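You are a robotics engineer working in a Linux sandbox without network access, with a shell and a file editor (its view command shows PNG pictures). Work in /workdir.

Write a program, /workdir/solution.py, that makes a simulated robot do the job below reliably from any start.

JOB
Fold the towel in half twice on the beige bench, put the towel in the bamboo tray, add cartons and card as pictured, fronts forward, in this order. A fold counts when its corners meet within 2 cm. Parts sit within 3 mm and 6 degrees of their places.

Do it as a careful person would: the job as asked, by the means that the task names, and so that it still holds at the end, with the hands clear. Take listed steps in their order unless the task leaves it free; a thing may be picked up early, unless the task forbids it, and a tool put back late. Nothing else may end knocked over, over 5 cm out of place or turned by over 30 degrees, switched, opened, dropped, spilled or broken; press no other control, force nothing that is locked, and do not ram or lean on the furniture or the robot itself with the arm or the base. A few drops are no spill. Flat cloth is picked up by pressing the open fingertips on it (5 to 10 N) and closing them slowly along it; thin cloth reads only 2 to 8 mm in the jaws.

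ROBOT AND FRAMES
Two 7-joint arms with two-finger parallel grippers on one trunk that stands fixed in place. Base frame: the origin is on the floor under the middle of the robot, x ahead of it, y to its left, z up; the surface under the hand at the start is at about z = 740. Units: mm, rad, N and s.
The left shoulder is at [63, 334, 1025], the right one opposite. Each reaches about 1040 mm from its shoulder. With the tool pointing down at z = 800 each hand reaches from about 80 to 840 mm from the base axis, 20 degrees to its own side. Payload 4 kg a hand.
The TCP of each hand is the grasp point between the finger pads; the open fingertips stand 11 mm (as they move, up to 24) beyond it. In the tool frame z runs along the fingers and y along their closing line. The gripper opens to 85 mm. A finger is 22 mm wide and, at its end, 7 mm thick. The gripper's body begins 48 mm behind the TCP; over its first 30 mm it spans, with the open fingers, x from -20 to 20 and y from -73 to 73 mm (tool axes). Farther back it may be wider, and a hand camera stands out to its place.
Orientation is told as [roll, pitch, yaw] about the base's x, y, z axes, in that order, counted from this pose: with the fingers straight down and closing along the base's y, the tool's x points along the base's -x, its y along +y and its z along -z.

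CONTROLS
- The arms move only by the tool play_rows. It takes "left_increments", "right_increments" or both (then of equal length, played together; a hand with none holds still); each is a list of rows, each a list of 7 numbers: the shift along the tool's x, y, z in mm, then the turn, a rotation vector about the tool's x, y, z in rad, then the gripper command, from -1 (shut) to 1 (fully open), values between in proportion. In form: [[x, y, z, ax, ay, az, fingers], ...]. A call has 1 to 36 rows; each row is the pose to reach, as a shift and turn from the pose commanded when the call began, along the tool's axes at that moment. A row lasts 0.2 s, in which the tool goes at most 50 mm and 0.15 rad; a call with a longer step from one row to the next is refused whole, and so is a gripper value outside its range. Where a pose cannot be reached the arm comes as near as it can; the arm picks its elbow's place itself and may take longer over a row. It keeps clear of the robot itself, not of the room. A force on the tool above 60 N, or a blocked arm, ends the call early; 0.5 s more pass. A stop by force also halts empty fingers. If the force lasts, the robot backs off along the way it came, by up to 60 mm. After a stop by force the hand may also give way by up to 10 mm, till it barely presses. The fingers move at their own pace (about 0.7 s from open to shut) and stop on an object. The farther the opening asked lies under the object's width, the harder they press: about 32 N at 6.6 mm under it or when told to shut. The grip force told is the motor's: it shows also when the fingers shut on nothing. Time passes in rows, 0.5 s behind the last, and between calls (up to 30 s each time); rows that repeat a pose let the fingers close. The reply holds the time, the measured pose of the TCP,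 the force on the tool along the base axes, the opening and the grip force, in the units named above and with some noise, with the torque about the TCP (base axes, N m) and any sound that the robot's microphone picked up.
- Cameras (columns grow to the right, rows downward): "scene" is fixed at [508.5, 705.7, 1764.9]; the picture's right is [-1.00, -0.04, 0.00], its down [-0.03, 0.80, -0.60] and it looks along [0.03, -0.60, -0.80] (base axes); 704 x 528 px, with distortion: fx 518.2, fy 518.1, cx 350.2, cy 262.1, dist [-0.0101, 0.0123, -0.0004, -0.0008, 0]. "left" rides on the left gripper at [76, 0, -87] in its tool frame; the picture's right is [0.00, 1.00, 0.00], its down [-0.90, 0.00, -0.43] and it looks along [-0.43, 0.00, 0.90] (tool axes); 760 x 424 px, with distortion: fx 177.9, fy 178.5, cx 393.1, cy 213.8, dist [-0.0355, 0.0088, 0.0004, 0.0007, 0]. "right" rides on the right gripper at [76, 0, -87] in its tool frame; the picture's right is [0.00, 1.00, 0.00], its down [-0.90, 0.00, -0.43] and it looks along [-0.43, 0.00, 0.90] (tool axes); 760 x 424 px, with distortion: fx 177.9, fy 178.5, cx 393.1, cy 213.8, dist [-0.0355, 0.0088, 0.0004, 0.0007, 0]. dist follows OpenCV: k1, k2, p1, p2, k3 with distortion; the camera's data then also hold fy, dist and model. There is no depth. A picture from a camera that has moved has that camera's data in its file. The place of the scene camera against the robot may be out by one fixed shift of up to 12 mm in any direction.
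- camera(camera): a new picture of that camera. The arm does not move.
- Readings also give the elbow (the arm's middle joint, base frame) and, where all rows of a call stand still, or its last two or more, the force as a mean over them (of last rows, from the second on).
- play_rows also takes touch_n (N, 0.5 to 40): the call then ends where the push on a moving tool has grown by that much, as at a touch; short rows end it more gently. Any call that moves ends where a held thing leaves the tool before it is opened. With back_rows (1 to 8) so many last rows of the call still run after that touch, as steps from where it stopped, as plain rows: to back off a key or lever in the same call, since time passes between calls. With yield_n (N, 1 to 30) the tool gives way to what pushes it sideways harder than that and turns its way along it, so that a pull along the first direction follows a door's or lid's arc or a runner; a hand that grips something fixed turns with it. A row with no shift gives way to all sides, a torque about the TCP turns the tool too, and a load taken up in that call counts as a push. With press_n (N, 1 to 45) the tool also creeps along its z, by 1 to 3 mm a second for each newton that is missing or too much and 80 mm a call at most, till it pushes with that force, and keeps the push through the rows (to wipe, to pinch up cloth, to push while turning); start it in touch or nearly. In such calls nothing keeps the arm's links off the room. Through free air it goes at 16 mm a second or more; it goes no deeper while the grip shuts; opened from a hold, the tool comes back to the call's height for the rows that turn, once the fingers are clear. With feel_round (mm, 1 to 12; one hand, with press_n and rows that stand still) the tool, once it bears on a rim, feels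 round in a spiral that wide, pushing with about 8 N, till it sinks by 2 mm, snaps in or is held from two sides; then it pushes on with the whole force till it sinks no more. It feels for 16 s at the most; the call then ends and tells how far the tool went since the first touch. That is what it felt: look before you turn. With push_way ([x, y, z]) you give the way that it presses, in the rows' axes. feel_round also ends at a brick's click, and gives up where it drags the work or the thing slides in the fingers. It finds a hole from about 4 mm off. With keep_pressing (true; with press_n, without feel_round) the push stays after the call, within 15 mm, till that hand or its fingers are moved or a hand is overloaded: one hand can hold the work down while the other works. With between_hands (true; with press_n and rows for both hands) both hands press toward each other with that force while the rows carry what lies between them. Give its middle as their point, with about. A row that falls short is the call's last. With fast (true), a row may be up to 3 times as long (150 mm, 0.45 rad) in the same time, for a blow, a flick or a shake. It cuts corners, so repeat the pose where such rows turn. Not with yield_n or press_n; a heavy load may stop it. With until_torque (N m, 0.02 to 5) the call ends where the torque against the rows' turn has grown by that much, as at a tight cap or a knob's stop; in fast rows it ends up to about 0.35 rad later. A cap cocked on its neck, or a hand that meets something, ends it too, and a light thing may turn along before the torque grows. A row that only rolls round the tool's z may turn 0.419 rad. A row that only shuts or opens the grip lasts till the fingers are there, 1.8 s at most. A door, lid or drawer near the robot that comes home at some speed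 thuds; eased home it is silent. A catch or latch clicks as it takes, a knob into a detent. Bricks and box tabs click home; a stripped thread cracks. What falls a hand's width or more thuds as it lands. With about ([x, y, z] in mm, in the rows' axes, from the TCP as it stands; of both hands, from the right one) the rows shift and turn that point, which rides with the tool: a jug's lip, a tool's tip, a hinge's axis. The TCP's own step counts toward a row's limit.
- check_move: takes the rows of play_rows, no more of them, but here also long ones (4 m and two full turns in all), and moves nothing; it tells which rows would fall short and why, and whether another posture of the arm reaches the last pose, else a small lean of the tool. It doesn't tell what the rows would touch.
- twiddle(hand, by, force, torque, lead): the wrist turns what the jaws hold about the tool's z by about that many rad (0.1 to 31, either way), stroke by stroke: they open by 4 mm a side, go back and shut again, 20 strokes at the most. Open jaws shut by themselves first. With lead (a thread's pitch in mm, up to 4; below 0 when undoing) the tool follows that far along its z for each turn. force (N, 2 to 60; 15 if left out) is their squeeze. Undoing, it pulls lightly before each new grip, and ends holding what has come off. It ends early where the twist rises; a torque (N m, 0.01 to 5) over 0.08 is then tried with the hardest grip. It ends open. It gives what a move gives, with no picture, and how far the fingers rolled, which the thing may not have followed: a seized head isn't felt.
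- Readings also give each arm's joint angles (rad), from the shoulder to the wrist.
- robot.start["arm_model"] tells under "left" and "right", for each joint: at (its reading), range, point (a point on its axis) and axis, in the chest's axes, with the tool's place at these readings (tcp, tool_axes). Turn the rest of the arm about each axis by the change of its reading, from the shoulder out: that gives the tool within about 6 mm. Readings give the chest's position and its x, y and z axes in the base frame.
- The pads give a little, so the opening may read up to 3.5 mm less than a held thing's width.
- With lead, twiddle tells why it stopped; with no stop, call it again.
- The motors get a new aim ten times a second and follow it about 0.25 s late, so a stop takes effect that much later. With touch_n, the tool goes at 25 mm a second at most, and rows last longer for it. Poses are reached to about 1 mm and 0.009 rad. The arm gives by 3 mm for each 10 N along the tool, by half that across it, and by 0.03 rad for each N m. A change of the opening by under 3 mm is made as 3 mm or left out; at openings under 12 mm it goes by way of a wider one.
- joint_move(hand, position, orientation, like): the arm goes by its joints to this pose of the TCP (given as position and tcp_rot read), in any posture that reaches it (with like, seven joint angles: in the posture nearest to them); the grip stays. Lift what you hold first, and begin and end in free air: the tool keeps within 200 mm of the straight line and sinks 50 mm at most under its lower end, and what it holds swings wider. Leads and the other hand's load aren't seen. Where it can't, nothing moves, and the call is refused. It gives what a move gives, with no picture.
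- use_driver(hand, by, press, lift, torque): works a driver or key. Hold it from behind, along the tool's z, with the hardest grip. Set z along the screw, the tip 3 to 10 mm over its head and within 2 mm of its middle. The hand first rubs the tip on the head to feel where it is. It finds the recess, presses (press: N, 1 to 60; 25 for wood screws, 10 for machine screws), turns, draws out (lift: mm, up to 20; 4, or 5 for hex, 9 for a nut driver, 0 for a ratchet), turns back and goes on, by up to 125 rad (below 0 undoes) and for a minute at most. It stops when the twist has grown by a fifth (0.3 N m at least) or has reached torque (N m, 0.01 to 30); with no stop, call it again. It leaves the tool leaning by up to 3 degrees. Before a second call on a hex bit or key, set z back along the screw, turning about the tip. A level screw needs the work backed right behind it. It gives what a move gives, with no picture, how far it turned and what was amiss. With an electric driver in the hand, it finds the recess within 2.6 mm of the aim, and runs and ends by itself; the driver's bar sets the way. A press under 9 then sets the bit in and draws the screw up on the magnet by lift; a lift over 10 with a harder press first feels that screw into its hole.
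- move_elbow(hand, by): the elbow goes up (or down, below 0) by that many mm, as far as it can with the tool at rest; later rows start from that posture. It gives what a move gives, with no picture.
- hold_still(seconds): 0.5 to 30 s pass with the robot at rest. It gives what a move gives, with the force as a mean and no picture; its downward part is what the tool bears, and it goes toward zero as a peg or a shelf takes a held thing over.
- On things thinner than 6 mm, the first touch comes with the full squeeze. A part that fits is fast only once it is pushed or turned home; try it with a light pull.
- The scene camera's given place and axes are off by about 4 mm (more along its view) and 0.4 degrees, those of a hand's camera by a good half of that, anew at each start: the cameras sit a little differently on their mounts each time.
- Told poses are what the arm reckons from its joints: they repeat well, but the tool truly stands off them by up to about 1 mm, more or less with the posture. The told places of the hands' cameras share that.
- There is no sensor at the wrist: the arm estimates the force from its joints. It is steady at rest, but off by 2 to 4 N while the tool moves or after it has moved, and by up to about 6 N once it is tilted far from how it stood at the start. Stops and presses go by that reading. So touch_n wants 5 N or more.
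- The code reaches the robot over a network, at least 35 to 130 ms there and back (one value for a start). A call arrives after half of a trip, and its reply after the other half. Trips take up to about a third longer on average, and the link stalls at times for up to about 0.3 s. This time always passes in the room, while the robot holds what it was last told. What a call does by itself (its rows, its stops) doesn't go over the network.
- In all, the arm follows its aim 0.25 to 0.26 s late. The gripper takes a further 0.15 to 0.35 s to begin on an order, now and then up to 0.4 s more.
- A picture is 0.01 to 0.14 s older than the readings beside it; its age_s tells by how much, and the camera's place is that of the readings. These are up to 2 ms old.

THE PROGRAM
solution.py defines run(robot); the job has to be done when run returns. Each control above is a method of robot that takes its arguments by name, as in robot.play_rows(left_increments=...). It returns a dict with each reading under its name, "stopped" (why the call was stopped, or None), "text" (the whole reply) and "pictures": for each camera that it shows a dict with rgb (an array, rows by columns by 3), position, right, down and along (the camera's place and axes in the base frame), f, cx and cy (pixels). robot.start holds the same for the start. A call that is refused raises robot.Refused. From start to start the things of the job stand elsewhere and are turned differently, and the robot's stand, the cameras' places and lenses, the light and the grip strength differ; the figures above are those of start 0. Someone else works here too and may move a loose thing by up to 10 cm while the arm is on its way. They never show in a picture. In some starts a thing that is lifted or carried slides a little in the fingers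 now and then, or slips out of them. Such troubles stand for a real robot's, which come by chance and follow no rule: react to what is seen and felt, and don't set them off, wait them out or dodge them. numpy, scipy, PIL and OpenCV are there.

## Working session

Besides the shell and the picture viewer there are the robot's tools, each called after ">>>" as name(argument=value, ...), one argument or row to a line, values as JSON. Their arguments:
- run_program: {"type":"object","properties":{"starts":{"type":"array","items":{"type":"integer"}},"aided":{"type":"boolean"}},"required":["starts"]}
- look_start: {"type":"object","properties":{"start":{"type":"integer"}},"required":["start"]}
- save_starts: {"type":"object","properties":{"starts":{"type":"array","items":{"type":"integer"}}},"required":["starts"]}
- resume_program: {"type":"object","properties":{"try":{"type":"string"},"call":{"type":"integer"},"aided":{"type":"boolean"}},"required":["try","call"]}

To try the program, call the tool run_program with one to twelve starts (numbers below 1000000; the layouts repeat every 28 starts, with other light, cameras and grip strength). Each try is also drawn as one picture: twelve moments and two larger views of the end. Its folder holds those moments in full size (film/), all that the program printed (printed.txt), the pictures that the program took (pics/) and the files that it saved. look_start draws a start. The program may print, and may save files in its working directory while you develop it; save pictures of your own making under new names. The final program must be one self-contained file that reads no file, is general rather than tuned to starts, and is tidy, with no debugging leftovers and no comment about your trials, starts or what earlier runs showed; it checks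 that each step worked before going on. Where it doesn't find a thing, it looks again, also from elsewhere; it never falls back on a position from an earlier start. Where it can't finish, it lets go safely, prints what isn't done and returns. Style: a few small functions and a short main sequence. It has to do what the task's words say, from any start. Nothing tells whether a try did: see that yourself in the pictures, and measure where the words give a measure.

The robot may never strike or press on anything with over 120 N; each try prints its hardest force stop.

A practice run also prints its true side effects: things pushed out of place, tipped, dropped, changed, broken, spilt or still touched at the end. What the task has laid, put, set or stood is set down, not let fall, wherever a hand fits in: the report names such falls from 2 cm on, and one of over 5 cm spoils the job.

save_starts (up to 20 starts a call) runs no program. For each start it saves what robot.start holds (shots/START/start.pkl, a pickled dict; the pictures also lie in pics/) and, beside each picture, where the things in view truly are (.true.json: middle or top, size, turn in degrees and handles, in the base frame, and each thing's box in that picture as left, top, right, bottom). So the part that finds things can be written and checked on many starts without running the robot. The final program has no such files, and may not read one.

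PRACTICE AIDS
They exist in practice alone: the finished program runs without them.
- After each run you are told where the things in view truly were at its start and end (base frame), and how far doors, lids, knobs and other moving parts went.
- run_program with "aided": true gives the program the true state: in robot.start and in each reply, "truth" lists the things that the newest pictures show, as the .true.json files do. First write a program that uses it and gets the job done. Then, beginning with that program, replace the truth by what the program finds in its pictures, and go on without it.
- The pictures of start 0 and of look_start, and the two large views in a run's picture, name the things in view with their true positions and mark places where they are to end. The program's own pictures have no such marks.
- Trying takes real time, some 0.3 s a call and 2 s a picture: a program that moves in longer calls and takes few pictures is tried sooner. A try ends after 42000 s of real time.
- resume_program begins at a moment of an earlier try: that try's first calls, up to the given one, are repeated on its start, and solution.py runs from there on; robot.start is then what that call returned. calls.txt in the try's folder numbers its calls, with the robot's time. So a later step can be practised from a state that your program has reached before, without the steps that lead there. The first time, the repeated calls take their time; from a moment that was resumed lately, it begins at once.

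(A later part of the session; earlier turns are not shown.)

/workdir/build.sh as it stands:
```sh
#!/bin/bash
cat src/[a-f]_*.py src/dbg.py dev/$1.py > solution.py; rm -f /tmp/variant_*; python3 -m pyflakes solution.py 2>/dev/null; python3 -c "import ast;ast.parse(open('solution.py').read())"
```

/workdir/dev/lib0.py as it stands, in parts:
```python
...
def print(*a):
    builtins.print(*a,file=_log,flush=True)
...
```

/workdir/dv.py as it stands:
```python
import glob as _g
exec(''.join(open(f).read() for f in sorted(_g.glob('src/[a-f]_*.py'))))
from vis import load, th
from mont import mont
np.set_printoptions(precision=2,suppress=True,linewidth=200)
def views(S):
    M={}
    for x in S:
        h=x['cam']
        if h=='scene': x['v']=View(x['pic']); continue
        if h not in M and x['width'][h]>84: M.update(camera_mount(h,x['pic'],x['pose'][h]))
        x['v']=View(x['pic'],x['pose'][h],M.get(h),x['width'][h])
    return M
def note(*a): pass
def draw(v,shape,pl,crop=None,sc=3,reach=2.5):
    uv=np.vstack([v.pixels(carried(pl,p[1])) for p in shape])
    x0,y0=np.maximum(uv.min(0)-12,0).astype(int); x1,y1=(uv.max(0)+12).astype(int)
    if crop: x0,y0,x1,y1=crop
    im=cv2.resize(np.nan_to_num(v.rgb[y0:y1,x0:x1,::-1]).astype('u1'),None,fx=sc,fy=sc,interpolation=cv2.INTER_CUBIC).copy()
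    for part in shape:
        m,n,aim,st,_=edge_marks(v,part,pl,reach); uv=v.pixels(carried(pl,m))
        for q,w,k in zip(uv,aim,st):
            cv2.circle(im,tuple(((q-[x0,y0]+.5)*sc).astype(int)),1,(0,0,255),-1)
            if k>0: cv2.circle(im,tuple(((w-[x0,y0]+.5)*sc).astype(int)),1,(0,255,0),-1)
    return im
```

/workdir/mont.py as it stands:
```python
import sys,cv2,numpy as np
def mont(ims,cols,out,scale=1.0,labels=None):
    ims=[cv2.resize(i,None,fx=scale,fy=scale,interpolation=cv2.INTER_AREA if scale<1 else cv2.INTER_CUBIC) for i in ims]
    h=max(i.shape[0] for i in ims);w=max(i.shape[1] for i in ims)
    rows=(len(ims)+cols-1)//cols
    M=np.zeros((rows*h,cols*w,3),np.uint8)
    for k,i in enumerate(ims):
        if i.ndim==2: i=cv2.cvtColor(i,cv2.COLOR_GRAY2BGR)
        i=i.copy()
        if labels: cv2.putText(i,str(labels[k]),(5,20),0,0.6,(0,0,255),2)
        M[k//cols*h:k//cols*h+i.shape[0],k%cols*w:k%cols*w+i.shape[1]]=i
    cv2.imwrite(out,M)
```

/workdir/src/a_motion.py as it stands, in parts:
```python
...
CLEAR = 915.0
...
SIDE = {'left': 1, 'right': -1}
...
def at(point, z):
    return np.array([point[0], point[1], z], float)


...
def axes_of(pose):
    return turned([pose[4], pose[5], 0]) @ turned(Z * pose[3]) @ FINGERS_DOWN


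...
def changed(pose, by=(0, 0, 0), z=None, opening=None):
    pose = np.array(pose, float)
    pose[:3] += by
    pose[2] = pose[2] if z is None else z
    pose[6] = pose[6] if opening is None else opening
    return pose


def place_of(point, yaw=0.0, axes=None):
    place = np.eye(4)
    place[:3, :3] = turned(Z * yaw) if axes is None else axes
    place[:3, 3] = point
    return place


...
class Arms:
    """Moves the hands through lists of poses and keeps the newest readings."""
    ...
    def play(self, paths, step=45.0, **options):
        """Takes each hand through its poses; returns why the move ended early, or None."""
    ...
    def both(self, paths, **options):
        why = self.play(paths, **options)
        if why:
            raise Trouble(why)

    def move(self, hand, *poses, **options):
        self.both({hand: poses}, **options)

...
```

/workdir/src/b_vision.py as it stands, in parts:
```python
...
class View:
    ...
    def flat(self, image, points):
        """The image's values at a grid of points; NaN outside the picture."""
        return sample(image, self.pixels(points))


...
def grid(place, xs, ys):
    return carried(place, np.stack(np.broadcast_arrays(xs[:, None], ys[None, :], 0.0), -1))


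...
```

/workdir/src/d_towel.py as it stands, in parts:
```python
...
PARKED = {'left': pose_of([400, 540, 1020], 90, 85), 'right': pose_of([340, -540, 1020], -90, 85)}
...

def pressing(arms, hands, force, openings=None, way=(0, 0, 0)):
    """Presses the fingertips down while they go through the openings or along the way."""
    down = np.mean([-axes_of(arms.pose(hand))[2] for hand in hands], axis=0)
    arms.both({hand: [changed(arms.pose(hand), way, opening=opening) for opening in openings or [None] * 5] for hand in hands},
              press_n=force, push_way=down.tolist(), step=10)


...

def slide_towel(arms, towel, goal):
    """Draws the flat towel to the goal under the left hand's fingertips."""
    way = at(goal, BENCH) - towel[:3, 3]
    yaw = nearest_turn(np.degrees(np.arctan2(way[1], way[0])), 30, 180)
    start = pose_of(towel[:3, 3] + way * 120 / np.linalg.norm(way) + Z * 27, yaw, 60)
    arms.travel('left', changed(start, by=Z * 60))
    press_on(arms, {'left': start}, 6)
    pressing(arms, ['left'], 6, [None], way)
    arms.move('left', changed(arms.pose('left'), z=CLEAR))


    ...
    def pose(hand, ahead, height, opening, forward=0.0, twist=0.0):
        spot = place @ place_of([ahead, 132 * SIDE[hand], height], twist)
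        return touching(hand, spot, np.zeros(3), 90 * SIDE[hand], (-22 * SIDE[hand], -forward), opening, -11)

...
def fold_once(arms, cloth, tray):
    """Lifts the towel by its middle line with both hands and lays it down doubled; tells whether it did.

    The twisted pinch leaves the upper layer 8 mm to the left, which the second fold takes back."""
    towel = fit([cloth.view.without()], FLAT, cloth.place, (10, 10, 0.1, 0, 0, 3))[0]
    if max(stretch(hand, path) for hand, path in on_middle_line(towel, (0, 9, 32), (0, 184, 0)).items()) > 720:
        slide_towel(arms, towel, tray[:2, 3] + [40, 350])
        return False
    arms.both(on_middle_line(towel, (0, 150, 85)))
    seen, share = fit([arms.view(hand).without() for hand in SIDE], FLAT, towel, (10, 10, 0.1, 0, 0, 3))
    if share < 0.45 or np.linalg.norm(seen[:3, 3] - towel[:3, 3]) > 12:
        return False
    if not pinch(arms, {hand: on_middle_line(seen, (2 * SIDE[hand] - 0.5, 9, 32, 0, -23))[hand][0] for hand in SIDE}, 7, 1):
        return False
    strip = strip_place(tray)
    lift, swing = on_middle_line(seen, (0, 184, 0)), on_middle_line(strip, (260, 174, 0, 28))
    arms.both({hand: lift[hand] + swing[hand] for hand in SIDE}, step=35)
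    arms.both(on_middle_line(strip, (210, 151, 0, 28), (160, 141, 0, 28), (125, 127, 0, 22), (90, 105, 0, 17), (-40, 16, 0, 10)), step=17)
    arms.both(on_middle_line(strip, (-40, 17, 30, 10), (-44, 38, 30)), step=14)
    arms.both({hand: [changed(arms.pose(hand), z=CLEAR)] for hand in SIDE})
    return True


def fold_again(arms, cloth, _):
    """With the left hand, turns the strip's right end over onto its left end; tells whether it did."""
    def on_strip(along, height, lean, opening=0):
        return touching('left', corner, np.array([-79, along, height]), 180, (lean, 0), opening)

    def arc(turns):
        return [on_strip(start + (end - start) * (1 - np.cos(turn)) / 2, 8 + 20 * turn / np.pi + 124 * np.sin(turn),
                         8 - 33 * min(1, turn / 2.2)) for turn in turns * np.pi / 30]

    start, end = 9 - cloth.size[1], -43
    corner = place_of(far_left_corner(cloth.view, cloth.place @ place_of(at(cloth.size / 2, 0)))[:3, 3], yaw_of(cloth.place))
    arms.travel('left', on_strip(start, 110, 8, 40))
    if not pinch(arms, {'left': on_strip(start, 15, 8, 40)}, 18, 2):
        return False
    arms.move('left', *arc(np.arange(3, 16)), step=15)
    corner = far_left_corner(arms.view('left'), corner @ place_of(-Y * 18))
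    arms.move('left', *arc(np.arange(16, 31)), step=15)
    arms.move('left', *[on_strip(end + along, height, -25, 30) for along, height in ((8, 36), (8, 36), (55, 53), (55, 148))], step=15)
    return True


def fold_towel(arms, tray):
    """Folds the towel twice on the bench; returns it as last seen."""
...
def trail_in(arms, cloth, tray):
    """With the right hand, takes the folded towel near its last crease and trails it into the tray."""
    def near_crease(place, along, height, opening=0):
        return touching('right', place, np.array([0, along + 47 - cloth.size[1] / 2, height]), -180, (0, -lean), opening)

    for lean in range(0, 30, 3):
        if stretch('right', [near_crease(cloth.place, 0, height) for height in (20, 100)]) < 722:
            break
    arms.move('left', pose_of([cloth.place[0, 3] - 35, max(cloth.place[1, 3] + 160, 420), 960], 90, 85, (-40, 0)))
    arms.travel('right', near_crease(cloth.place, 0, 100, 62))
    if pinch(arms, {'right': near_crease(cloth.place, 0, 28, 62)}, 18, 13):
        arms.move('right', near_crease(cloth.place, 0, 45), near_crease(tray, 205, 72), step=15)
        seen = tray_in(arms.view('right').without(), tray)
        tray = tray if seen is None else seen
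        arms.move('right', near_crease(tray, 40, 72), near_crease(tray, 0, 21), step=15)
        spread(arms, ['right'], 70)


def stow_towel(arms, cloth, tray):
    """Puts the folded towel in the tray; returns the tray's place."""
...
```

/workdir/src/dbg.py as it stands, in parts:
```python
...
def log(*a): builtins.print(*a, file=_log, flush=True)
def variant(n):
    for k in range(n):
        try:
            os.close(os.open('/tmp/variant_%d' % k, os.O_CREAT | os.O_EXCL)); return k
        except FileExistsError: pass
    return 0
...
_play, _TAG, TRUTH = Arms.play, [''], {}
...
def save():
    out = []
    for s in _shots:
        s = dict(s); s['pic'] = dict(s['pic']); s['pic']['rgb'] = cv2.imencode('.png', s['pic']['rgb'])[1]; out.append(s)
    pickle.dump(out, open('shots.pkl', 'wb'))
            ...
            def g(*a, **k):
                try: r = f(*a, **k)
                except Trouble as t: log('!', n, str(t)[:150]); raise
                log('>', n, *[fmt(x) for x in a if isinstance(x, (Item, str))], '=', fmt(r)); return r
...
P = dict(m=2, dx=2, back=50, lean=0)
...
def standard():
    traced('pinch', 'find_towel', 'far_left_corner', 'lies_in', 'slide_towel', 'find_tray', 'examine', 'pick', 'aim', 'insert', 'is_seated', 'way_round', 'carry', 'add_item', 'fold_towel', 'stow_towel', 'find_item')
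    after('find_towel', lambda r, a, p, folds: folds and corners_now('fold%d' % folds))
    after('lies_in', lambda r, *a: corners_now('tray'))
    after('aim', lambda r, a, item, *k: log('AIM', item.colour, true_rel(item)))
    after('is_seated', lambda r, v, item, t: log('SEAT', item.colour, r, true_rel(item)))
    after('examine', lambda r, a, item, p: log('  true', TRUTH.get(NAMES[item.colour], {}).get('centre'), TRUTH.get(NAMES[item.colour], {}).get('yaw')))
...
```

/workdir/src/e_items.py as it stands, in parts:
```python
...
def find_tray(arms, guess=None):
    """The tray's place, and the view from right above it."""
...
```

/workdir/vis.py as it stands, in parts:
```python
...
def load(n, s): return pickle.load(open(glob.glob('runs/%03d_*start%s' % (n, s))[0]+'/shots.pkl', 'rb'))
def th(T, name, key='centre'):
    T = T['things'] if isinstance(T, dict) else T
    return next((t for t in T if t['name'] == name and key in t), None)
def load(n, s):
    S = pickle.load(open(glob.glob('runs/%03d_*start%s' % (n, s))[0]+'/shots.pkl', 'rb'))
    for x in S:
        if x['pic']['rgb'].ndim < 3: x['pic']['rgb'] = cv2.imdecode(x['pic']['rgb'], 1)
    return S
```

```bash
cd /workdir && cat > /tmp/a.py <<'E'
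exec(open('dv.py').read())
ims=[];lab=[]
for s in (1,7,8,10,2,6,3,5):
    S=load(28,s); views(S)
    k=[i for i,x in enumerate(S) if x['tag']=='view:find_towel'][-1]
    x=S[k]; T=th(x['truth'],'towel'); O=np.array(T['own_corners'])
    v=x['v']; c=O[0]+[-80,-75,0]
    pts=grid(place_of(at(c,762)),np.arange(105,-105,-0.66),np.arange(105,-105,-0.66))
    im=np.nan_to_num(v.flat(v.rgb,pts)); g=im[...,1]+im[...,2]; m=np.median(g[80:240,80:240])
    im=np.clip((g/m-0.7)*255/0.5,0,255).astype('u1')
    ims.append(im);lab.append('%d %s %.0f'%(s,(O[1]-O[0])[:2].astype(int),T['top_z']))
mont(ims,4,'v/a.png',1.0,lab)
E
python3 /tmp/a.py
```

```text
(no output)
```

View /workdir/v/a.png

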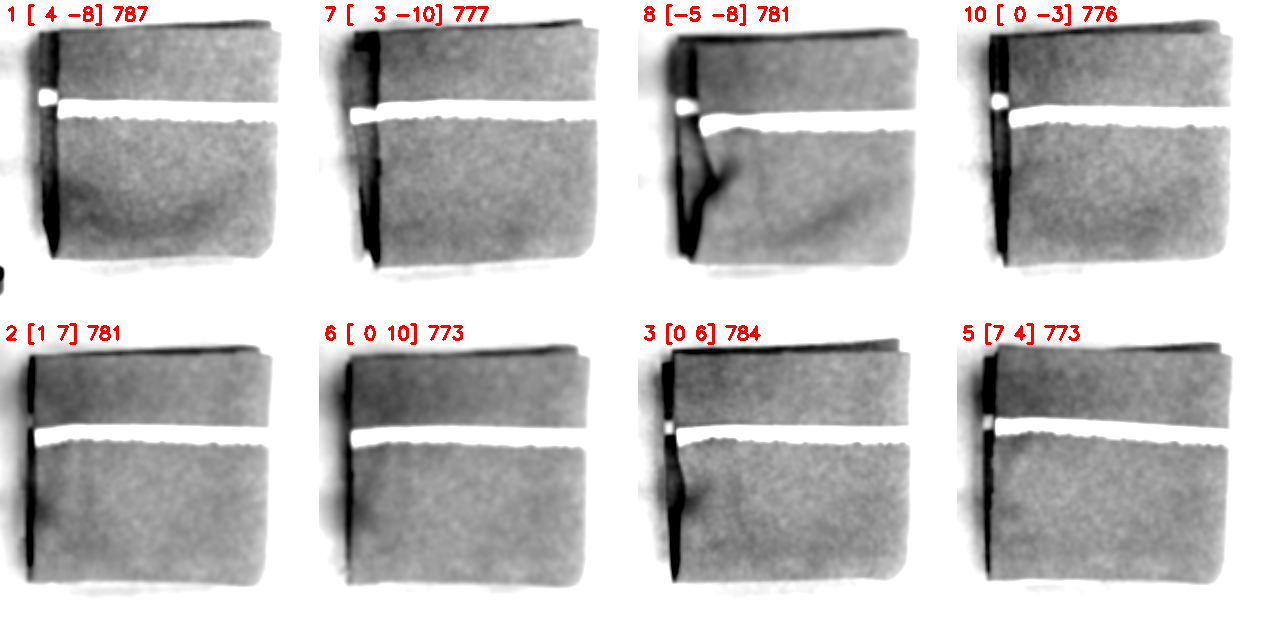

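```bash
cd /workdir && cp src/d_towel.py dev/d_towel_v5.py && python3 - <<'E'
s=open('src/d_towel.py').read()
a=s.index('def pressing('); b=s.index('def slide_towel(')
s=s[:a]+'''def pressing(arms, hands, force, rows=[(0, None)] * 5):
    """Presses the fingertips down while the hands go through rows of (shift, opening)."""
    down = np.mean([-axes_of(arms.pose(hand))[2] for hand in hands], axis=0)
    arms.both({hand: [changed(arms.pose(hand), shift, opening=opening) for shift, opening in rows] for hand in hands},
              press_n=force, push_way=down.tolist(), step=10)


def press_on(arms, poses, force):
    arms.both({hand: [pose] for hand, pose in poses.items()})
    for _ in range(3):
        pressing(arms, poses, force)
        if all(arms.reading[hand + '_ft_force'][2] > 0.7 * force for hand in poses):
            return


def sweep(start, end, still):
    """Rows from one opening to another, in which the finger that `still` points to stays where it is."""
    openings = np.linspace(start, end, int(abs(end - start) / (4.5 if np.any(still) else 8)) + 1)
    return [(still * (start - before) / 2, opening) for before, opening in zip(openings, [*openings[1:], end])]


def spread(arms, hands, opening, still=0 * Y):
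    """Lets pinched cloth go, smoothing it with the opening fingertips, and lifts the hands off."""
    pressing(arms, hands, 4)
    pressing(arms, hands, 4, sweep(17, opening, still))
    arms.both({hand: [changed(arms.pose(hand), z=CLEAR)] for hand in hands}, step=30)


def pinch(arms, poses, force, thickness, still=0 * Y):
    """Presses the open fingertips on the cloth and closes them along it; tells whether they lift at least that thickness."""
    press_on(arms, poses, force)
    wide = max(pose[6] for pose in poses.values())
    rows = sweep(wide, 14, still)[:-1]
    pressing(arms, poses, force, rows + [(still * (wide - 14) / 2, 0), (still * (wide - thickness - 3) / 2, 0)])
    for _ in range(3):
        if max(map(arms.width, poses)) > 26:
            pressing(arms, poses, force / 2)
    held = {hand: arms.pose(hand) for hand in poses}
    lost = arms.play({hand: [changed(pose, by=Z * 22)] for hand, pose in held.items()}, step=11)
    if not lost and min(map(arms.width, poses)) >= thickness:
        return True
    arms.both({hand: [changed(pose, by=Z * 4)] for hand, pose in held.items()}, step=11)
    spread(arms, poses, wide + 8, still)
    return False


'''+s[b:]
s=s.replace("pressing(arms, ['left'], 6, [None], way)","pressing(arms, ['left'], 6, [(way, None)])")
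s=s.replace("(2 * SIDE[hand] - 0.5, 9, 32, 0, -23)","(1 + 2 * SIDE[hand], 9, 32, 0, -22)")
s=s.replace("on_strip(start + (end - start) * (1 - np.cos(turn)) / 2,","on_strip(first + (end - first) * (1 - np.cos(turn)) / 2,")
s=s.replace("start, end = 9 - cloth.size[1], -43","start, end = P['a'] - P['W'] / 2 - cloth.size[1], P['end']; first = start + 17 * P['k']")
s=s.replace("on_strip(start, 110, 8, 40)","on_strip(start, 110, P['lean'], P['W'])").replace("on_strip(start, 15, 8, 40)}, 18, 2)","on_strip(start, 15, P['lean'], P['W'])}, P['F'], 2, corner[:3, 1] * P['k'])")
s=s.replace("corner @ place_of(-Y * 18))","corner @ place_of(-Y * 18 * (1 - P['k'])))")
s=s.replace("18, 13):","18, 13, cloth.place[:3, 1]):").replace("near_crease(cloth.place, 0, 45), near_crease(tray, 205, 72)","near_crease(cloth.place, 23, 45), near_crease(tray, 205, 72)")
s=s.replace("near_crease(tray, 40, 72), near_crease(tray, 0, 21)","near_crease(tray, 64, 72), near_crease(tray, 24, 21)").replace("spread(arms, ['right'], 70)","spread(arms, ['right'], 70, tray[:3, 1])")
open('src/d_towel.py','w').write(s)
E
cat > dev/tw.py <<'E'
def trun(robot, variants):
    V = variant(12); log('variant', V); a = Arms(robot)
    P.update(a=29, W=40, F=18, lean=8, k=1, end=-44); P.update(variants[V % len(variants)]); log('# par', V % len(variants))
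    try:
        a.move('left', PARKED['left'])
        tray = find_tray(a)[0]
        tray = stow_towel(a, fold_towel(a, tray), tray)
        log('MID', (np.array(TRUTH['towel']['centre']) - tray[:3, 3]).round())
    except Trouble as t: print('NOT DONE', t); log('! NOT DONE', t)
    except Exception: log('! CRASH', traceback.format_exc())
    finally: save()
standard()
E
cat dev/tw.py > dev/h2.py; echo "def run(robot): trun(robot, [dict()])" >> dev/h2.py; ./build.sh h2
cat > tw.py <<'E'
import sys,glob,re,numpy as np,ast
rows={}
for n in sys.argv[1:]:
  for f in sorted(glob.glob('runs/%s_*/log.txt'%n)):
    L=open(f).read().split('\n'); g=lambda p:[l for l in L if l.startswith(p)]
    k=(n,g('# par')[0][6:] if g('# par') else '')
    rel=lambda l:np.array(ast.literal_eval(l.split('rel ')[1].split(' top')[0]))[1:]
    if not g('GAP fold2'): print(f,g('!')[:1]); continue
    A=rel(g('GAP fold2')[0]); B=rel(g('GAP tray')[-1]) if g('GAP tray') else A*0
    r1=g('GAP1')[-1].split('right ')[1].split(' left')[0].replace(' ','')
    rows.setdefault(k,[]).append((f.split('start')[1].split('/')[0],r1,A,B,g('GAP fold2')[0].split()[2],(g('GAP tray') or ['. . -'])[-1].split()[2],len(g('> pinch = False')),(g('MID') or [''])[0][4:],g('!')[:1]))
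j=lambda v:','.join(map(str,v))
for k in sorted(rows):
    print('variant',k)
    for s,r1,A,B,g1,g2,nf,mid,err in rows[k]:
        print(' %4s %-10s y %-10s x %-9s z%d | dy %-10s dx %-10s | %s %s %s %s %s'%(s,r1,j(A[:,1]),j(A[:,0]),A[0,2],j((B-A)[:,1]),j((B-A)[:,0]),g1,g2,'F'*nf,mid.replace('.',''),err or ''))
    A=np.array([r[2] for r in rows[k]]);D=np.array([r[3]-r[2] for r in rows[k]])
    for nm,E in(('fold',A),('move',D)): print('   ',nm,'y',E[:,:,1].mean(0).round(1),'sd',E[:,:,1].std(0).round(1),'x',E[:,:,0].mean(0).round(1),'sd',E[:,:,0].std(0).round(1))
E
python3 tw.py 027 | tail -2
```

```text
    fold y [-0.9  8.9  7.8] sd [6.2 3.8 1.1] x [ 1.2 -1.2  4.9] sd [4.5 3.5 1.7]
    move y [-0.5  1.  -0.2] sd [5.6 6.  5.6] x [-2.1  1.  -1. ] sd [3.  2.2 2. ]
```

>>> run_program(
  starts=[12,13,14,15,16,17,18,19,20,21,22,23],
  aided=true,
)

```text
start 12: the program ran to its end; ended at 115 s after 52 calls; force stops 0; side effects: none; picture: runs/029_start12/film.png
truly, at the start (base frame, mm): towel middle [494.0, 146.0, 743.0], its own corners [[363.0, 326.0, 745.0], [312.0, 16.0, 743.0], [626.0, -33.0, 743.0], [675.0, 276.0, 743.0]], 100% lying open; beige bench top [665.0, -30.0, 740.0], turned -90.0 degrees; bamboo tray top [423.0, -252.0, 745.0], turned -90.0 degrees; price card middle [341.0, -418.0, 776.0], turned -166.0 degrees; small cream carton middle [630.0, -483.0, 785.0], turned 64.0 degrees; large wash carton middle [448.0, -439.0, 807.0], turned 95.0 degrees; header card middle [665.0, -689.0, 841.0], turned 0.0 degrees; lane divider middle [665.0, -730.0, 798.0], turned 0.0 degrees; card rest middle [665.0, -710.0, 755.0], turned 0.0 degrees; price card rest middle [341.0, -418.0, 751.0], turned -166.0 degrees; bamboo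 tray middle [444.0, -252.0, 755.0], turned -90.0 degrees; new bud box middle [580.0, -835.0, 778.0], turned -86.0 degrees; new bud box middle [668.0, -835.0, 778.0], turned 93.0 degrees; new bud box middle [756.0, -835.0, 778.0], turned -96.0 degrees
truly, at the end (base frame, mm): towel middle [420.0, -244.0, 758.0], its own corners [[492.0, -173.0, 748.0], [490.0, -175.0, 770.0], [490.0, -160.0, 759.0], [496.0, -164.0, 753.0]], 25% lying open; beige bench top [665.0, -30.0, 740.0], turned -90.0 degrees; bamboo tray top [423.0, -252.0, 745.0], turned -90.0 degrees; price card middle [341.0, -418.0, 776.0], turned -166.0 degrees; small cream carton middle [630.0, -483.0, 785.0], turned 64.0 degrees; large wash carton middle [448.0, -439.0, 807.0], turned 95.0 degrees; bamboo tray middle [443.0, -252.0, 755.0], turned -90.0 degrees; price card rest middle [341.0, -418.0, 751.0], turned -166.0 degrees; leaflet middle [803.0, -136.0, 873.0], turned -89.0 degrees

start 13: the program ran to its end; ended at 101 s after 49 calls; force stops 0; side effects: none; picture: runs/029_start13/film.png
truly, at the start (base frame, mm): towel middle [494.0, 181.0, 743.0], its own corners [[353.0, 353.0, 745.0], [321.0, 41.0, 743.0], [638.0, 10.0, 743.0], [668.0, 322.0, 743.0]], 100% lying open; beige bench top [665.0, 70.0, 740.0], turned -90.0 degrees; bamboo tray top [423.0, -152.0, 745.0], turned -90.0 degrees; price card middle [344.0, -312.0, 776.0], turned -177.0 degrees; small cream carton middle [633.0, -309.0, 785.0], turned -91.0 degrees; large wash carton middle [457.0, -330.0, 807.0], turned 172.0 degrees; price card rest middle [344.0, -312.0, 751.0], turned -177.0 degrees; bamboo tray middle [444.0, -152.0, 755.0], turned -90.0 degrees; header card middle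 [665.0, -589.0, 841.0], turned 0.0 degrees; leaflet middle [884.0, -123.0, 873.0], turned -95.0 degrees
truly, at the end (base frame, mm): towel middle [422.0, -140.0, 757.0], its own corners [[492.0, -67.0, 748.0], [497.0, -73.0, 768.0], [496.0, -59.0, 759.0], [500.0, -61.0, 752.0]], 25% lying open; beige bench top [665.0, 70.0, 740.0], turned -90.0 degrees; bamboo tray top [423.0, -152.0, 745.0], turned -90.0 degrees; price card middle [344.0, -312.0, 776.0], turned -177.0 degrees; small cream carton middle [633.0, -309.0, 785.0], turned -91.0 degrees; large wash carton middle [457.0, -330.0, 807.0], turned 172.0 degrees; bamboo tray middle [444.0, -152.0, 755.0], turned -90.0 degrees; price card rest middle [344.0, -312.0, 751.0], turned -177.0 degrees

start 14: the program ran to its end; ended at 132 s after 93 calls; force stops 0; side effects: none; picture: runs/029_start14/film.png
truly, at the start (base frame, mm): towel middle [747.0, 225.0, 743.0], its own corners [[573.0, 363.0, 745.0], [608.0, 51.0, 743.0], [923.0, 89.0, 743.0], [887.0, 399.0, 743.0]], 100% lying open; beige bench top [865.0, 70.0, 740.0], turned -90.0 degrees; bamboo tray top [623.0, -152.0, 745.0], turned -90.0 degrees; price card middle [521.0, -297.0, 776.0], turned -176.0 degrees; small cream carton middle [690.0, -330.0, 785.0], turned 152.0 degrees; large wash carton middle [504.0, -381.0, 807.0], turned 176.0 degrees; price card rest middle [521.0, -297.0, 751.0], turned -176.0 degrees; bamboo tray middle [644.0, -152.0, 755.0], turned -90.0 degrees
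truly, at the end (base frame, mm): towel middle [664.0, 202.0, 743.0], its own corners [[490.0, 342.0, 745.0], [525.0, 25.0, 743.0], [840.0, 66.0, 743.0], [802.0, 379.0, 743.0]], 100% lying open; beige bench top [865.0, 70.0, 740.0], turned -90.0 degrees; bamboo tray top [623.0, -152.0, 745.0], turned -90.0 degrees; price card middle [521.0, -297.0, 776.0], turned -176.0 degrees; small cream carton middle [690.0, -330.0, 785.0], turned 152.0 degrees; large wash carton middle [504.0, -381.0, 807.0], turned 176.0 degrees; bamboo tray middle [644.0, -152.0, 755.0], turned -90.0 degrees; price card rest middle [521.0, -297.0, 751.0], turned -176.0 degrees
NOT DONE the towel was not pinched up

start 15: the program ran to its end; ended at 125 s after 54 calls; force stops 0; side effects: none; picture: runs/029_start15/film.png
truly, at the start (base frame, mm): towel middle [677.0, 185.0, 743.0], its own corners [[532.0, 354.0, 745.0], [508.0, 41.0, 743.0], [825.0, 18.0, 743.0], [847.0, 330.0, 743.0]], 100% lying open; beige bench top [865.0, 20.0, 740.0], turned -90.0 degrees; bamboo tray top [623.0, -202.0, 745.0], turned -90.0 degrees; price card middle [544.0, -380.0, 776.0], turned -177.0 degrees; small cream carton middle [765.0, -378.0, 785.0], turned -124.0 degrees; large wash carton middle [665.0, -380.0, 807.0], turned -45.0 degrees; bamboo tray middle [644.0, -202.0, 755.0], turned -90.0 degrees
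truly, at the end (base frame, mm): towel middle [618.0, -194.0, 758.0], its own corners [[692.0, -123.0, 748.0], [693.0, -129.0, 769.0], [689.0, -110.0, 760.0], [696.0, -114.0, 753.0]], 26% lying open; bamboo tray top [623.0, -202.0, 745.0], turned -90.0 degrees; price card middle [544.0, -380.0, 776.0], turned -177.0 degrees; small cream carton middle [765.0, -378.0, 785.0], turned -124.0 degrees; large wash carton middle [665.0, -380.0, 807.0], turned -45.0 degrees; bamboo tray middle [644.0, -202.0, 755.0], turned -90.0 degrees; price card rest middle [544.0, -380.0, 751.0], turned -177.0 degrees

start 16: the program ran to its end; ended at 106 s after 50 calls; force stops 0; side effects: none; picture: runs/029_start16/film.png
truly, at the start (base frame, mm): towel middle [487.0, 307.0, 743.0], its own corners [[293.0, 415.0, 745.0], [377.0, 113.0, 743.0], [683.0, 200.0, 743.0], [597.0, 501.0, 743.0]], 100% lying open; beige bench top [665.0, 120.0, 740.0], turned -90.0 degrees; bamboo tray top [423.0, -102.0, 745.0], turned -90.0 degrees; price card middle [314.0, -299.0, 776.0], turned 179.0 degrees; small cream carton middle [660.0, -177.0, 785.0], turned -142.0 degrees; large wash carton middle [526.0, -267.0, 807.0], turned 1.0 degrees; bamboo tray middle [444.0, -102.0, 755.0], turned -90.0 degrees; price card rest middle [314.0, -299.0, 751.0], turned 179.0 degrees; header card middle [665.0, -539.0, 841.0], turned 0.0 degrees
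truly, at the end (base frame, mm): towel middle [422.0, -92.0, 758.0], its own corners [[495.0, -23.0, 748.0], [488.0, -15.0, 771.0], [490.0, -7.0, 759.0], [498.0, -12.0, 753.0]], 26% lying open; beige bench top [665.0, 120.0, 740.0], turned -90.0 degrees; bamboo tray top [423.0, -102.0, 745.0], turned -90.0 degrees; price card middle [314.0, -299.0, 776.0], turned 179.0 degrees; small cream carton middle [660.0, -177.0, 785.0], turned -142.0 degrees; large wash carton middle [526.0, -267.0, 807.0], turned 1.0 degrees; bamboo tray middle [443.0, -102.0, 755.0], turned -90.0 degrees; price card rest middle [314.0, -299.0, 751.0], turned 179.0 degrees

start 17: the program ran to its end; ended at 109 s after 49 calls; force stops 0; side effects: none; picture: runs/029_start17/film.png
truly, at the start (base frame, mm): towel middle [606.0, 210.0, 743.0], its own corners [[485.0, 396.0, 745.0], [419.0, 89.0, 743.0], [730.0, 25.0, 743.0], [794.0, 331.0, 743.0]], 100% lying open; beige bench top [765.0, 70.0, 740.0], turned -90.0 degrees; bamboo tray top [523.0, -152.0, 745.0], turned -90.0 degrees; price card middle [428.0, -338.0, 776.0], turned 175.0 degrees; small cream carton middle [555.0, -330.0, 785.0], turned 86.0 degrees; large wash carton middle [639.0, -322.0, 807.0], turned 101.0 degrees; price card rest middle [428.0, -338.0, 751.0], turned 175.0 degrees; bamboo tray middle [544.0, -152.0, 755.0], turned -90.0 degrees
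truly, at the end (base frame, mm): towel middle [524.0, -144.0, 759.0], its own corners [[603.0, -89.0, 748.0], [596.0, -69.0, 772.0], [598.0, -64.0, 758.0], [605.0, -70.0, 751.0]], 25% lying open; beige bench top [765.0, 70.0, 740.0], turned -90.0 degrees; bamboo tray top [523.0, -152.0, 745.0], turned -90.0 degrees; price card middle [428.0, -338.0, 776.0], turned 175.0 degrees; small cream carton middle [555.0, -330.0, 785.0], turned 86.0 degrees; large wash carton middle [639.0, -322.0, 807.0], turned 101.0 degrees; bamboo tray middle [544.0, -152.0, 755.0], turned -90.0 degrees; price card rest middle [428.0, -338.0, 751.0], turned 175.0 degrees; leaflet middle [926.0, -24.0, 873.0], turned -75.0 degrees

start 18: the program ran to its end; ended at 71 s after 35 calls; force stops 0; side effects: none; picture: runs/029_start18/film.png
truly, at the start (base frame, mm): towel middle [516.0, 166.0, 743.0], its own corners [[350.0, 314.0, 745.0], [367.0, 0.0, 743.0], [684.0, 20.0, 743.0], [666.0, 332.0, 743.0]], 100% lying open; beige bench top [715.0, 70.0, 740.0], turned -90.0 degrees; bamboo tray top [473.0, -152.0, 745.0], turned -90.0 degrees; price card middle [388.0, -304.0, 776.0], turned -175.0 degrees; small cream carton middle [583.0, -331.0, 785.0], turned 16.0 degrees; large wash carton middle [489.0, -342.0, 807.0], turned 11.0 degrees; bamboo tray middle [494.0, -152.0, 755.0], turned -90.0 degrees; price card rest middle [388.0, -304.0, 751.0], turned -175.0 degrees; header card middle [715.0, -589.0, 841.0], turned 0.0 degrees; leaflet middle [869.0, -140.0, 873.0], turned -104.0 degrees; card rest middle [715.0, -610.0, 755.0], turned 0.0 degrees
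truly, at the end (base frame, mm): towel middle [446.0, 251.0, 752.0], its own corners [[514.0, 325.0, 743.0], [519.0, 321.0, 762.0], [517.0, 333.0, 754.0], [522.0, 332.0, 747.0]], 27% lying open; beige bench top [715.0, 70.0, 740.0], turned -90.0 degrees; price card middle [388.0, -304.0, 776.0], turned -175.0 degrees; small cream carton middle [583.0, -331.0, 785.0], turned 16.0 degrees; large wash carton middle [489.0, -342.0, 807.0], turned 11.0 degrees; price card rest middle [388.0, -304.0, 751.0], turned -175.0 degrees; header card middle [715.0, -589.0, 841.0], turned 0.0 degrees; new bud box middle [630.0, -735.0, 778.0], turned -86.0 degrees

start 19: the program ran to its end; ended at 120 s after 54 calls; force stops 0; side effects: none; picture: runs/029_start19/film.png
truly, at the start (base frame, mm): towel middle [540.0, 141.0, 743.0], its own corners [[372.0, 287.0, 745.0], [393.0, -26.0, 743.0], [710.0, -3.0, 743.0], [688.0, 309.0, 743.0]], 100% lying open; beige bench top [715.0, -30.0, 740.0], turned -90.0 degrees; bamboo tray top [473.0, -252.0, 745.0], turned -90.0 degrees; price card middle [424.0, -411.0, 776.0], turned 173.0 degrees; small cream carton middle [551.0, -434.0, 785.0], turned -160.0 degrees; large wash carton middle [384.0, -480.0, 807.0], turned 98.0 degrees; price card rest middle [424.0, -411.0, 751.0], turned 173.0 degrees; bamboo tray middle [494.0, -252.0, 755.0], turned -90.0 degrees; header card middle [715.0, -689.0, 841.0], turned 0.0 degrees
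truly, at the end (base frame, mm): towel middle [474.0, -246.0, 758.0], its own corners [[551.0, -182.0, 748.0], [545.0, -179.0, 768.0], [550.0, -167.0, 759.0], [555.0, -171.0, 752.0]], 25% lying open; bamboo tray top [473.0, -252.0, 745.0], turned -90.0 degrees; price card middle [424.0, -411.0, 776.0], turned 173.0 degrees; small cream carton middle [551.0, -434.0, 785.0], turned -160.0 degrees; large wash carton middle [384.0, -480.0, 807.0], turned 98.0 degrees; bamboo tray middle [494.0, -252.0, 755.0], turned -90.0 degrees; price card rest middle [424.0, -411.0, 751.0], turned 173.0 degrees; leaflet middle [892.0, -164.0, 873.0], turned -90.0 degrees

start 20: the program ran to its end; ended at 113 s after 50 calls; force stops 0; side effects: none; picture: runs/029_start20/film.png
truly, at the start (base frame, mm): towel middle [562.0, 146.0, 743.0], its own corners [[411.0, 309.0, 745.0], [398.0, -5.0, 743.0], [716.0, -15.0, 743.0], [726.0, 297.0, 743.0]], 100% lying open; beige bench top [765.0, 20.0, 740.0], turned -90.0 degrees; bamboo tray top [523.0, -202.0, 745.0], turned -90.0 degrees; price card middle [511.0, -384.0, 776.0], turned 176.0 degrees; small cream carton middle [737.0, -341.0, 785.0], turned -87.0 degrees; large wash carton middle [633.0, -369.0, 807.0], turned 56.0 degrees; price card rest middle [511.0, -384.0, 751.0], turned 176.0 degrees; bamboo tray middle [544.0, -202.0, 755.0], turned -90.0 degrees
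truly, at the end (base frame, mm): towel middle [521.0, -192.0, 759.0], its own corners [[593.0, -121.0, 748.0], [593.0, -125.0, 771.0], [594.0, -110.0, 759.0], [593.0, -111.0, 753.0]], 24% lying open; beige bench top [765.0, 20.0, 740.0], turned -90.0 degrees; bamboo tray top [523.0, -202.0, 745.0], turned -90.0 degrees; price card middle [511.0, -384.0, 776.0], turned 176.0 degrees; small cream carton middle [737.0, -341.0, 785.0], turned -87.0 degrees; large wash carton middle [633.0, -369.0, 807.0], turned 56.0 degrees; bamboo tray middle [544.0, -202.0, 755.0], turned -90.0 degrees; price card rest middle [511.0, -384.0, 751.0], turned 176.0 degrees

start 21: the program ran to its end; ended at 114 s after 50 calls; force stops 0; side effects: none; picture: runs/029_start21/film.png
truly, at the start (base frame, mm): towel middle [448.0, 75.0, 743.0], its own corners [[290.0, 231.0, 745.0], [291.0, -83.0, 743.0], [609.0, -80.0, 743.0], [606.0, 233.0, 743.0]], 100% lying open; beige bench top [665.0, -30.0, 740.0], turned -90.0 degrees; bamboo tray top [423.0, -252.0, 745.0], turned -90.0 degrees; price card middle [313.0, -409.0, 776.0], turned -176.0 degrees; small cream carton middle [763.0, -422.0, 785.0], turned 20.0 degrees; large wash carton middle [449.0, -456.0, 807.0], turned 78.0 degrees; header card middle [665.0, -689.0, 841.0], turned 0.0 degrees; card rest middle [665.0, -710.0, 755.0], turned 0.0 degrees; price card rest middle [313.0, -409.0, 751.0], turned -176.0 degrees; bamboo tray middle [444.0, -252.0, 755.0], turned -90.0 degrees; new bud box middle [580.0, -835.0, 778.0], turned -86.0 degrees; new bud box middle [668.0, -835.0, 778.0], turned 93.0 degrees; new bud box middle [756.0, -835.0, 778.0], turned -96.0 degrees
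truly, at the end (base frame, mm): towel middle [426.0, -241.0, 758.0], its own corners [[500.0, -168.0, 748.0], [502.0, -174.0, 770.0], [501.0, -162.0, 759.0], [506.0, -167.0, 753.0]], 25% lying open; beige bench top [665.0, -30.0, 740.0], turned -90.0 degrees; bamboo tray top [423.0, -252.0, 745.0], turned -90.0 degrees; price card middle [313.0, -409.0, 776.0], turned -176.0 degrees; small cream carton middle [763.0, -422.0, 785.0], turned 20.0 degrees; large wash carton middle [449.0, -456.0, 807.0], turned 78.0 degrees; bamboo tray middle [443.0, -252.0, 755.0], turned -90.0 degrees; price card rest middle [313.0, -409.0, 751.0], turned -176.0 degrees

start 22: the program ran to its end; ended at 124 s after 59 calls; force stops 0; side effects: none; picture: runs/029_start22/film.png
truly, at the start (base frame, mm): towel middle [567.0, 288.0, 743.0], its own corners [[367.0, 386.0, 745.0], [468.0, 89.0, 743.0], [768.0, 192.0, 743.0], [666.0, 488.0, 743.0]], 100% lying open; beige bench top [715.0, 120.0, 740.0], turned -90.0 degrees; bamboo tray top [473.0, -102.0, 745.0], turned -90.0 degrees; price card middle [448.0, -254.0, 776.0], turned 164.0 degrees; small cream carton middle [695.0, -156.0, 785.0], turned 4.0 degrees; large wash carton middle [575.0, -275.0, 807.0], turned 112.0 degrees; price card rest middle [448.0, -255.0, 751.0], turned 164.0 degrees; bamboo tray middle [494.0, -102.0, 755.0], turned -90.0 degrees; header card middle [715.0, -539.0, 841.0], turned 0.0 degrees
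truly, at the end (base frame, mm): towel middle [475.0, -92.0, 760.0], its own corners [[551.0, -33.0, 748.0], [544.0, -19.0, 770.0], [546.0, -11.0, 758.0], [551.0, -16.0, 752.0]], 23% lying open; beige bench top [715.0, 120.0, 740.0], turned -90.0 degrees; bamboo tray top [473.0, -102.0, 745.0], turned -90.0 degrees; price card middle [448.0, -254.0, 776.0], turned 164.0 degrees; small cream carton middle [695.0, -156.0, 785.0], turned 4.0 degrees; large wash carton middle [575.0, -275.0, 807.0], turned 112.0 degrees; bamboo tray middle [494.0, -102.0, 755.0], turned -90.0 degrees; price card rest middle [448.0, -255.0, 751.0], turned 164.0 degrees

start 23: the program ran to its end; ended at 114 s after 51 calls; force stops 0; side effects: none; picture: runs/029_start23/film.png
truly, at the start (base frame, mm): towel middle [612.0, 263.0, 743.0], its own corners [[449.0, 414.0, 745.0], [460.0, 101.0, 743.0], [777.0, 113.0, 743.0], [765.0, 426.0, 743.0]], 100% lying open; beige bench top [765.0, 120.0, 740.0], turned -90.0 degrees; bamboo tray top [523.0, -102.0, 745.0], turned -90.0 degrees; price card middle [431.0, -292.0, 776.0], turned 169.0 degrees; small cream carton middle [548.0, -267.0, 785.0], turned -158.0 degrees; large wash carton middle [704.0, -269.0, 807.0], turned 51.0 degrees; price card rest middle [431.0, -292.0, 751.0], turned 169.0 degrees; bamboo tray middle [544.0, -102.0, 755.0], turned -90.0 degrees; header card middle [765.0, -539.0, 841.0], turned 0.0 degrees
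truly, at the end (base frame, mm): towel middle [523.0, -92.0, 758.0], its own corners [[599.0, -28.0, 748.0], [595.0, -23.0, 771.0], [597.0, -11.0, 759.0], [602.0, -18.0, 753.0]], 25% lying open; beige bench top [765.0, 120.0, 740.0], turned -90.0 degrees; bamboo tray top [523.0, -102.0, 745.0], turned -90.0 degrees; price card middle [431.0, -292.0, 776.0], turned 169.0 degrees; small cream carton middle [548.0, -267.0, 785.0], turned -158.0 degrees; large wash carton middle [704.0, -269.0, 807.0], turned 51.0 degrees; bamboo tray middle [544.0, -102.0, 755.0], turned -90.0 degrees; price card rest middle [431.0, -292.0, 751.0], turned 169.0 degrees; leaflet middle [942.0, -97.0, 873.0], turned -87.0 degrees
```

```bash
cd /workdir; python3 tw.py 029
```

```text
runs/029_start14/log.txt ['! fold_towel the towel was not pinched up']
runs/029_start18/log.txt ['! CRASH Traceback (most recent call last):']
variant ('029', '0')
   12 [6,6,7]    y -1,11,6    x 1,1,8     z26 | dy -1,2,3     dx -3,-3,-4   | 12 15  [-2  7 20] 
   13 [9,7,7]    y -9,5,5     x 10,8,13   z22 | dy 3,3,1      dx -5,-4,-5   | 14 14  [-2 11 17] 
   15 [6,8,7]    y -6,11,7    x 3,-4,6    z24 | dy 0,2,2      dx -2,1,-2    | 18 19  [-4  6 18] 
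   16 [7,7,7]    y 5,12,7     x 0,1,8     z24 | dy 3,4,4      dx -7,-6,-5   | 12 17  [-1  9 18] 
   17 [7,9,7]    y 9,14,9     x -4,-5,4   z25 | dy 11,11,10   dx -3,0,-2    | 15 25  [ 3  7 19] 
   19 [4,9,7]    y 6,13,9     x -4,-4,4   z23 | dy -3,2,2     dx -2,3,0     | 14 15  [-0  5 18] 
   20 [9,9,7]    y -6,7,7     x 0,3,4     z27 | dy 2,4,3      dx 0,-2,-4    | 14 15  [-2  9 18] 
   21 [6,7,7]    y -1,10,6    x 7,1,7     z25 | dy -5,-4,-5   dx -5,0,-1    | 13 12  [ 3 10 18] 
   22 [3,10,7]   y 6,12,8     x 1,-1,4    z26 | dy 8,10,9     dx -8,-4,-4   | 12 23  [ 2  8 19] 
   23 [4,7,7]    y 3,13,7     x 5,-1,5    z27 | dy 2,4,3      dx -9,-1,-2   | 13 17  [ 1  9 19] 
    fold y [ 0.6 10.8  7.1] sd [5.8 2.7 1.2] x [ 1.9 -0.1  6.3] sd [4.3 3.7 2.7]
    move y [2.  3.8 3.2] sd [4.5 4.  3.9] x [-4.4 -1.6 -2.9] sd [2.8 2.6 1.6]
```

```bash
cd /workdir && tail -12 runs/029_start18/log.txt | cut -c1-200; grep -n -m40 "" runs/029_start14/log.txt | cut -c1-260 | tail -26; grep -c "pinch = False" runs/029_start14/log.txt; grep -B3 "pinch = False" runs/029_start14/log.txt | head -0; sed -n '/fold_once/,$p' runs/029_start22/log.txt | grep -E "press_n|pinch" | cut -c1-150 | tail -12
```

```text
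    cloth = towel_in(arms.view('left'), height)
  File "solution.py", line 470, in towel_in
    size = np.ptp(carried(np.linalg.inv(place), points[mask > 0]), axis=0)[:2] + 1
           ~~~~~~^^^^^^^^^^^^^^^^^^^^^^^^^^^^^^^^^^^^^^^^^^^^^^^^^^^^^^^^^
    return _methods._ptp(a, axis=axis, out=out, **kwargs)
           ~~~~~~~~~~~~~^^^^^^^^^^^^^^^^^^^^^^^^^^^^^^^^^
    umr_maximum(a, axis, None, out, keepdims),
    ~~~~~~~~~~~^^^^^^^^^^^^^^^^^^^^^^^^^^^^^^
ValueError: zero-size array to reduction operation maximum which has no identity

15:  [19] l [630,191,767,14,0,0] e=[0.1,-0.1,-0.1,0.0,-0.3,0.2] F=[1.4,-0.7,1.6] w=59.1 ff=0.0 q7=2.5 q3=-0.2 []  
16:  [20] l [630,191,763,14,0,0] e=[0.2,-0.1,-4.0,-0.0,0.1,0.0] F=[-0.3,0.0,4.6] w=59.5 ff=0.9 q7=2.5 q3=-0.2 ['press_n', 'push_way']  
17:  [23] l [547,171,763,14,0,0] e=[1.3,0.2,-0.3,-0.0,0.0,-0.3] F=[3.9,1.1,5.6] w=60.1 ff=1.1 q7=2.4 q3=-0.2 ['press_n', 'push_way']  
18:  [24] l [546,171,913,14,0,0] e=[-1.1,0.4,-1.8,-0.1,-0.1,0.1] F=[1.8,0.0,0.7] w=59.1 ff=0.0 q7=2.4 q3=-0.3 []  
19:> slide_towel = None
20:  [27] r [340,-540,1020,-90,0,0] e=[-0.1,-0.2,-0.2,0.2,0.2,0.0] F=[1.2,0.6,0.3] w=85.2 ff=0.0 q7=2.0 q3=-1.0 []  
21:  [31] l [709,359,1010,90,-22,0] e=[0.1,1.0,-0.0,0.2,-0.0,-0.1] F=[1.8,-0.6,-0.7] w=85.2 ff=0.1 q7=1.7 q3=-0.1 []  
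22:  pic 4 left view:find_towel
23:> find_towel = <661.9,200.3,740.0|6.8>[325.0,324.0]
24:  [34] l [641,84,826,79,0,0] e=[-0.6,-1.0,0.1,-0.1,-0.0,-0.1] F=[1.2,-0.2,0.9] w=60.1 ff=0.0 q7=1.3 q3=-0.0 []  
25:  [34] l [642,86,767,79,0,0] e=[0.4,0.5,0.6,-0.1,0.1,0.1] F=[1.4,1.8,2.0] w=60.1 ff=0.0 q7=1.3 q3=-0.0 []  
26:  [36] l [641,86,763,79,0,0] e=[-0.3,0.2,-4.0,0.0,0.0,0.0] F=[0.0,1.7,4.6] w=60.5 ff=1.0 q7=1.3 q3=-0.0 ['press_n', 'push_way']  
27:  [37] l [642,82,762,80,0,0] e=[1.0,0.6,-0.5,0.1,-0.0,-0.1] F=[0.3,4.0,5.4] w=60.5 ff=0.5 q7=1.3 q3=-0.0 ['press_n', 'push_way']  
28:  [38] l [640,82,912,79,0,0] e=[-1.1,-0.4,-2.5,-0.1,0.0,0.1] F=[1.9,0.3,0.3] w=60.1 ff=0.0 q7=1.3 q3=-0.0 []  
29:> slide_towel = None
30:  [39] r [340,-540,1020,-90,0,0] e=[0.5,0.1,0.0,0.2,0.1,0.1] F=[2.2,-0.2,0.4] w=85.2 ff=0.1 q7=2.0 q3=-1.0 []  
31:  [42] l [661,347,1011,90,-22,0] e=[-1.1,-0.1,0.8,0.2,0.1,-0.3] F=[2.9,-0.6,0.8] w=85.2 ff=0.0 q7=1.7 q3=-0.2 []  
32:  pic 5 left view:find_towel
33:  [43] l [663,362,1040,90,-22,0] e=[0.6,0.8,0.3,-0.2,-0.2,0.2] F=[2.2,-0.1,1.1] w=85.2 ff=0.1 q7=1.7 q3=-0.2 []  
34:  pic 6 left view:find_towel
35:> find_towel = <662.2,198.1,740.0|6.8>[324.0,325.0]
36:  [46] l [660,82,826,88,0,0] e=[1.4,0.4,-0.4,-0.0,0.1,0.1] F=[1.3,0.8,1.5] w=59.5 ff=0.1 q7=1.2 q3=0.0 []  
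37:  [48] l [658,81,766,88,0,0] e=[-1.1,-0.5,-0.3,-0.0,0.1,0.1] F=[1.6,0.2,0.1] w=59.5 ff=0.0 q7=1.2 q3=-0.0 []  
38:  [50] l [659,81,762,88,0,0] e=[0.9,-0.4,-3.5,-0.0,-0.1,-0.3] F=[1.1,1.0,5.6] w=60.1 ff=1.1 q7=1.2 q3=-0.0 ['press_n', 'push_way']  
39:  [50] l [659,79,762,88,0,0] e=[0.4,1.0,0.0,0.1,0.1,0.1] F=[1.3,2.1,6.5] w=60.5 ff=0.7 q7=1.2 q3=-0.0 ['press_n', 'push_way']  
40:  [52] l [658,79,912,88,0,0] e=[-1.1,-0.5,-3.1,-0.1,-0.1,0.2] F=[2.2,0.5,1.4] w=59.5 ff=0.0 q7=1.2 q3=-0.0 []  
0
  [37] l [474,376,768,87,-22,1] e=[0.3,-0.6,-5.1,0.0,-0.0,-0.1] F=[-0.1,0.2,6.8] w=31.9 ff=0.6 q7=2.3 q3=-0.2 | r [554,129,768,-93,22,-2] e=[0.2,0.8,-
  [44] l [474,376,769,86,-22,1] e=[0.6,0.2,0.8,-0.2,-0.2,-0.3] F=[0.5,-0.7,6.5] w=3.7 ff=18.2 q7=2.3 q3=-0.2 | r [556,129,769,-93,22,-2] e=[1.5,0.3,0.
> pinch = True
  [69] l [439,71,764,179,8,0] e=[0.4,-2.5,-10.4,-0.1,-0.5,-0.1] F=[-4.1,-1.1,17.8] w=41.9 ff=4.7 q7=-0.4 q3=0.4 ['press_n', 'push_way']  
  [71] l [442,87,768,179,8,-1] e=[2.3,-2.0,3.6,0.2,0.1,-0.4] F=[-0.2,-5.9,20.1] w=6.5 ff=33.5 q7=-0.4 q3=0.4 ['press_n', 'push_way']  
> pinch = True
  [97] r [445,266,769,-179,1,-3] e=[0.6,2.2,-15.2,-0.0,0.5,-0.3] F=[-1.4,0.0,11.7] w=62.3 ff=3.6 q7=-1.0 q3=0.1 ['press_n', 'push_way']  
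  [98] r [445,268,768,-179,1,-3] e=[0.1,1.2,-1.1,0.0,0.1,-0.1] F=[-2.3,-0.8,17.0] w=63.2 ff=5.6 q7=-1.0 q3=0.1 ['press_n', 'push_way']  
  [102] r [449,290,774,-179,1,-4] e=[3.8,-0.8,7.0,-0.2,0.3,-0.3] F=[0.5,-3.8,18.6] w=17.7 ff=40.6 q7=-1.0 q3=0.1 ['press_n', 'push_way']  
> pinch = True
  [113] r [473,-115,786,-180,0,-3] e=[-0.2,0.1,0.4,-0.1,-0.1,-0.1] F=[-1.7,0.8,3.5] w=16.4 ff=35.4 q7=-0.5 q3=0.0 ['press_n', 'push_way']  
  [116] r [473,-142,779,-180,0,-3] e=[0.2,-0.3,-7.2,0.1,-0.1,0.2] F=[0.0,1.4,0.8] w=70.1 ff=0.8 q7=-0.4 q3=0.0 ['press_n', 'push_way']  
```

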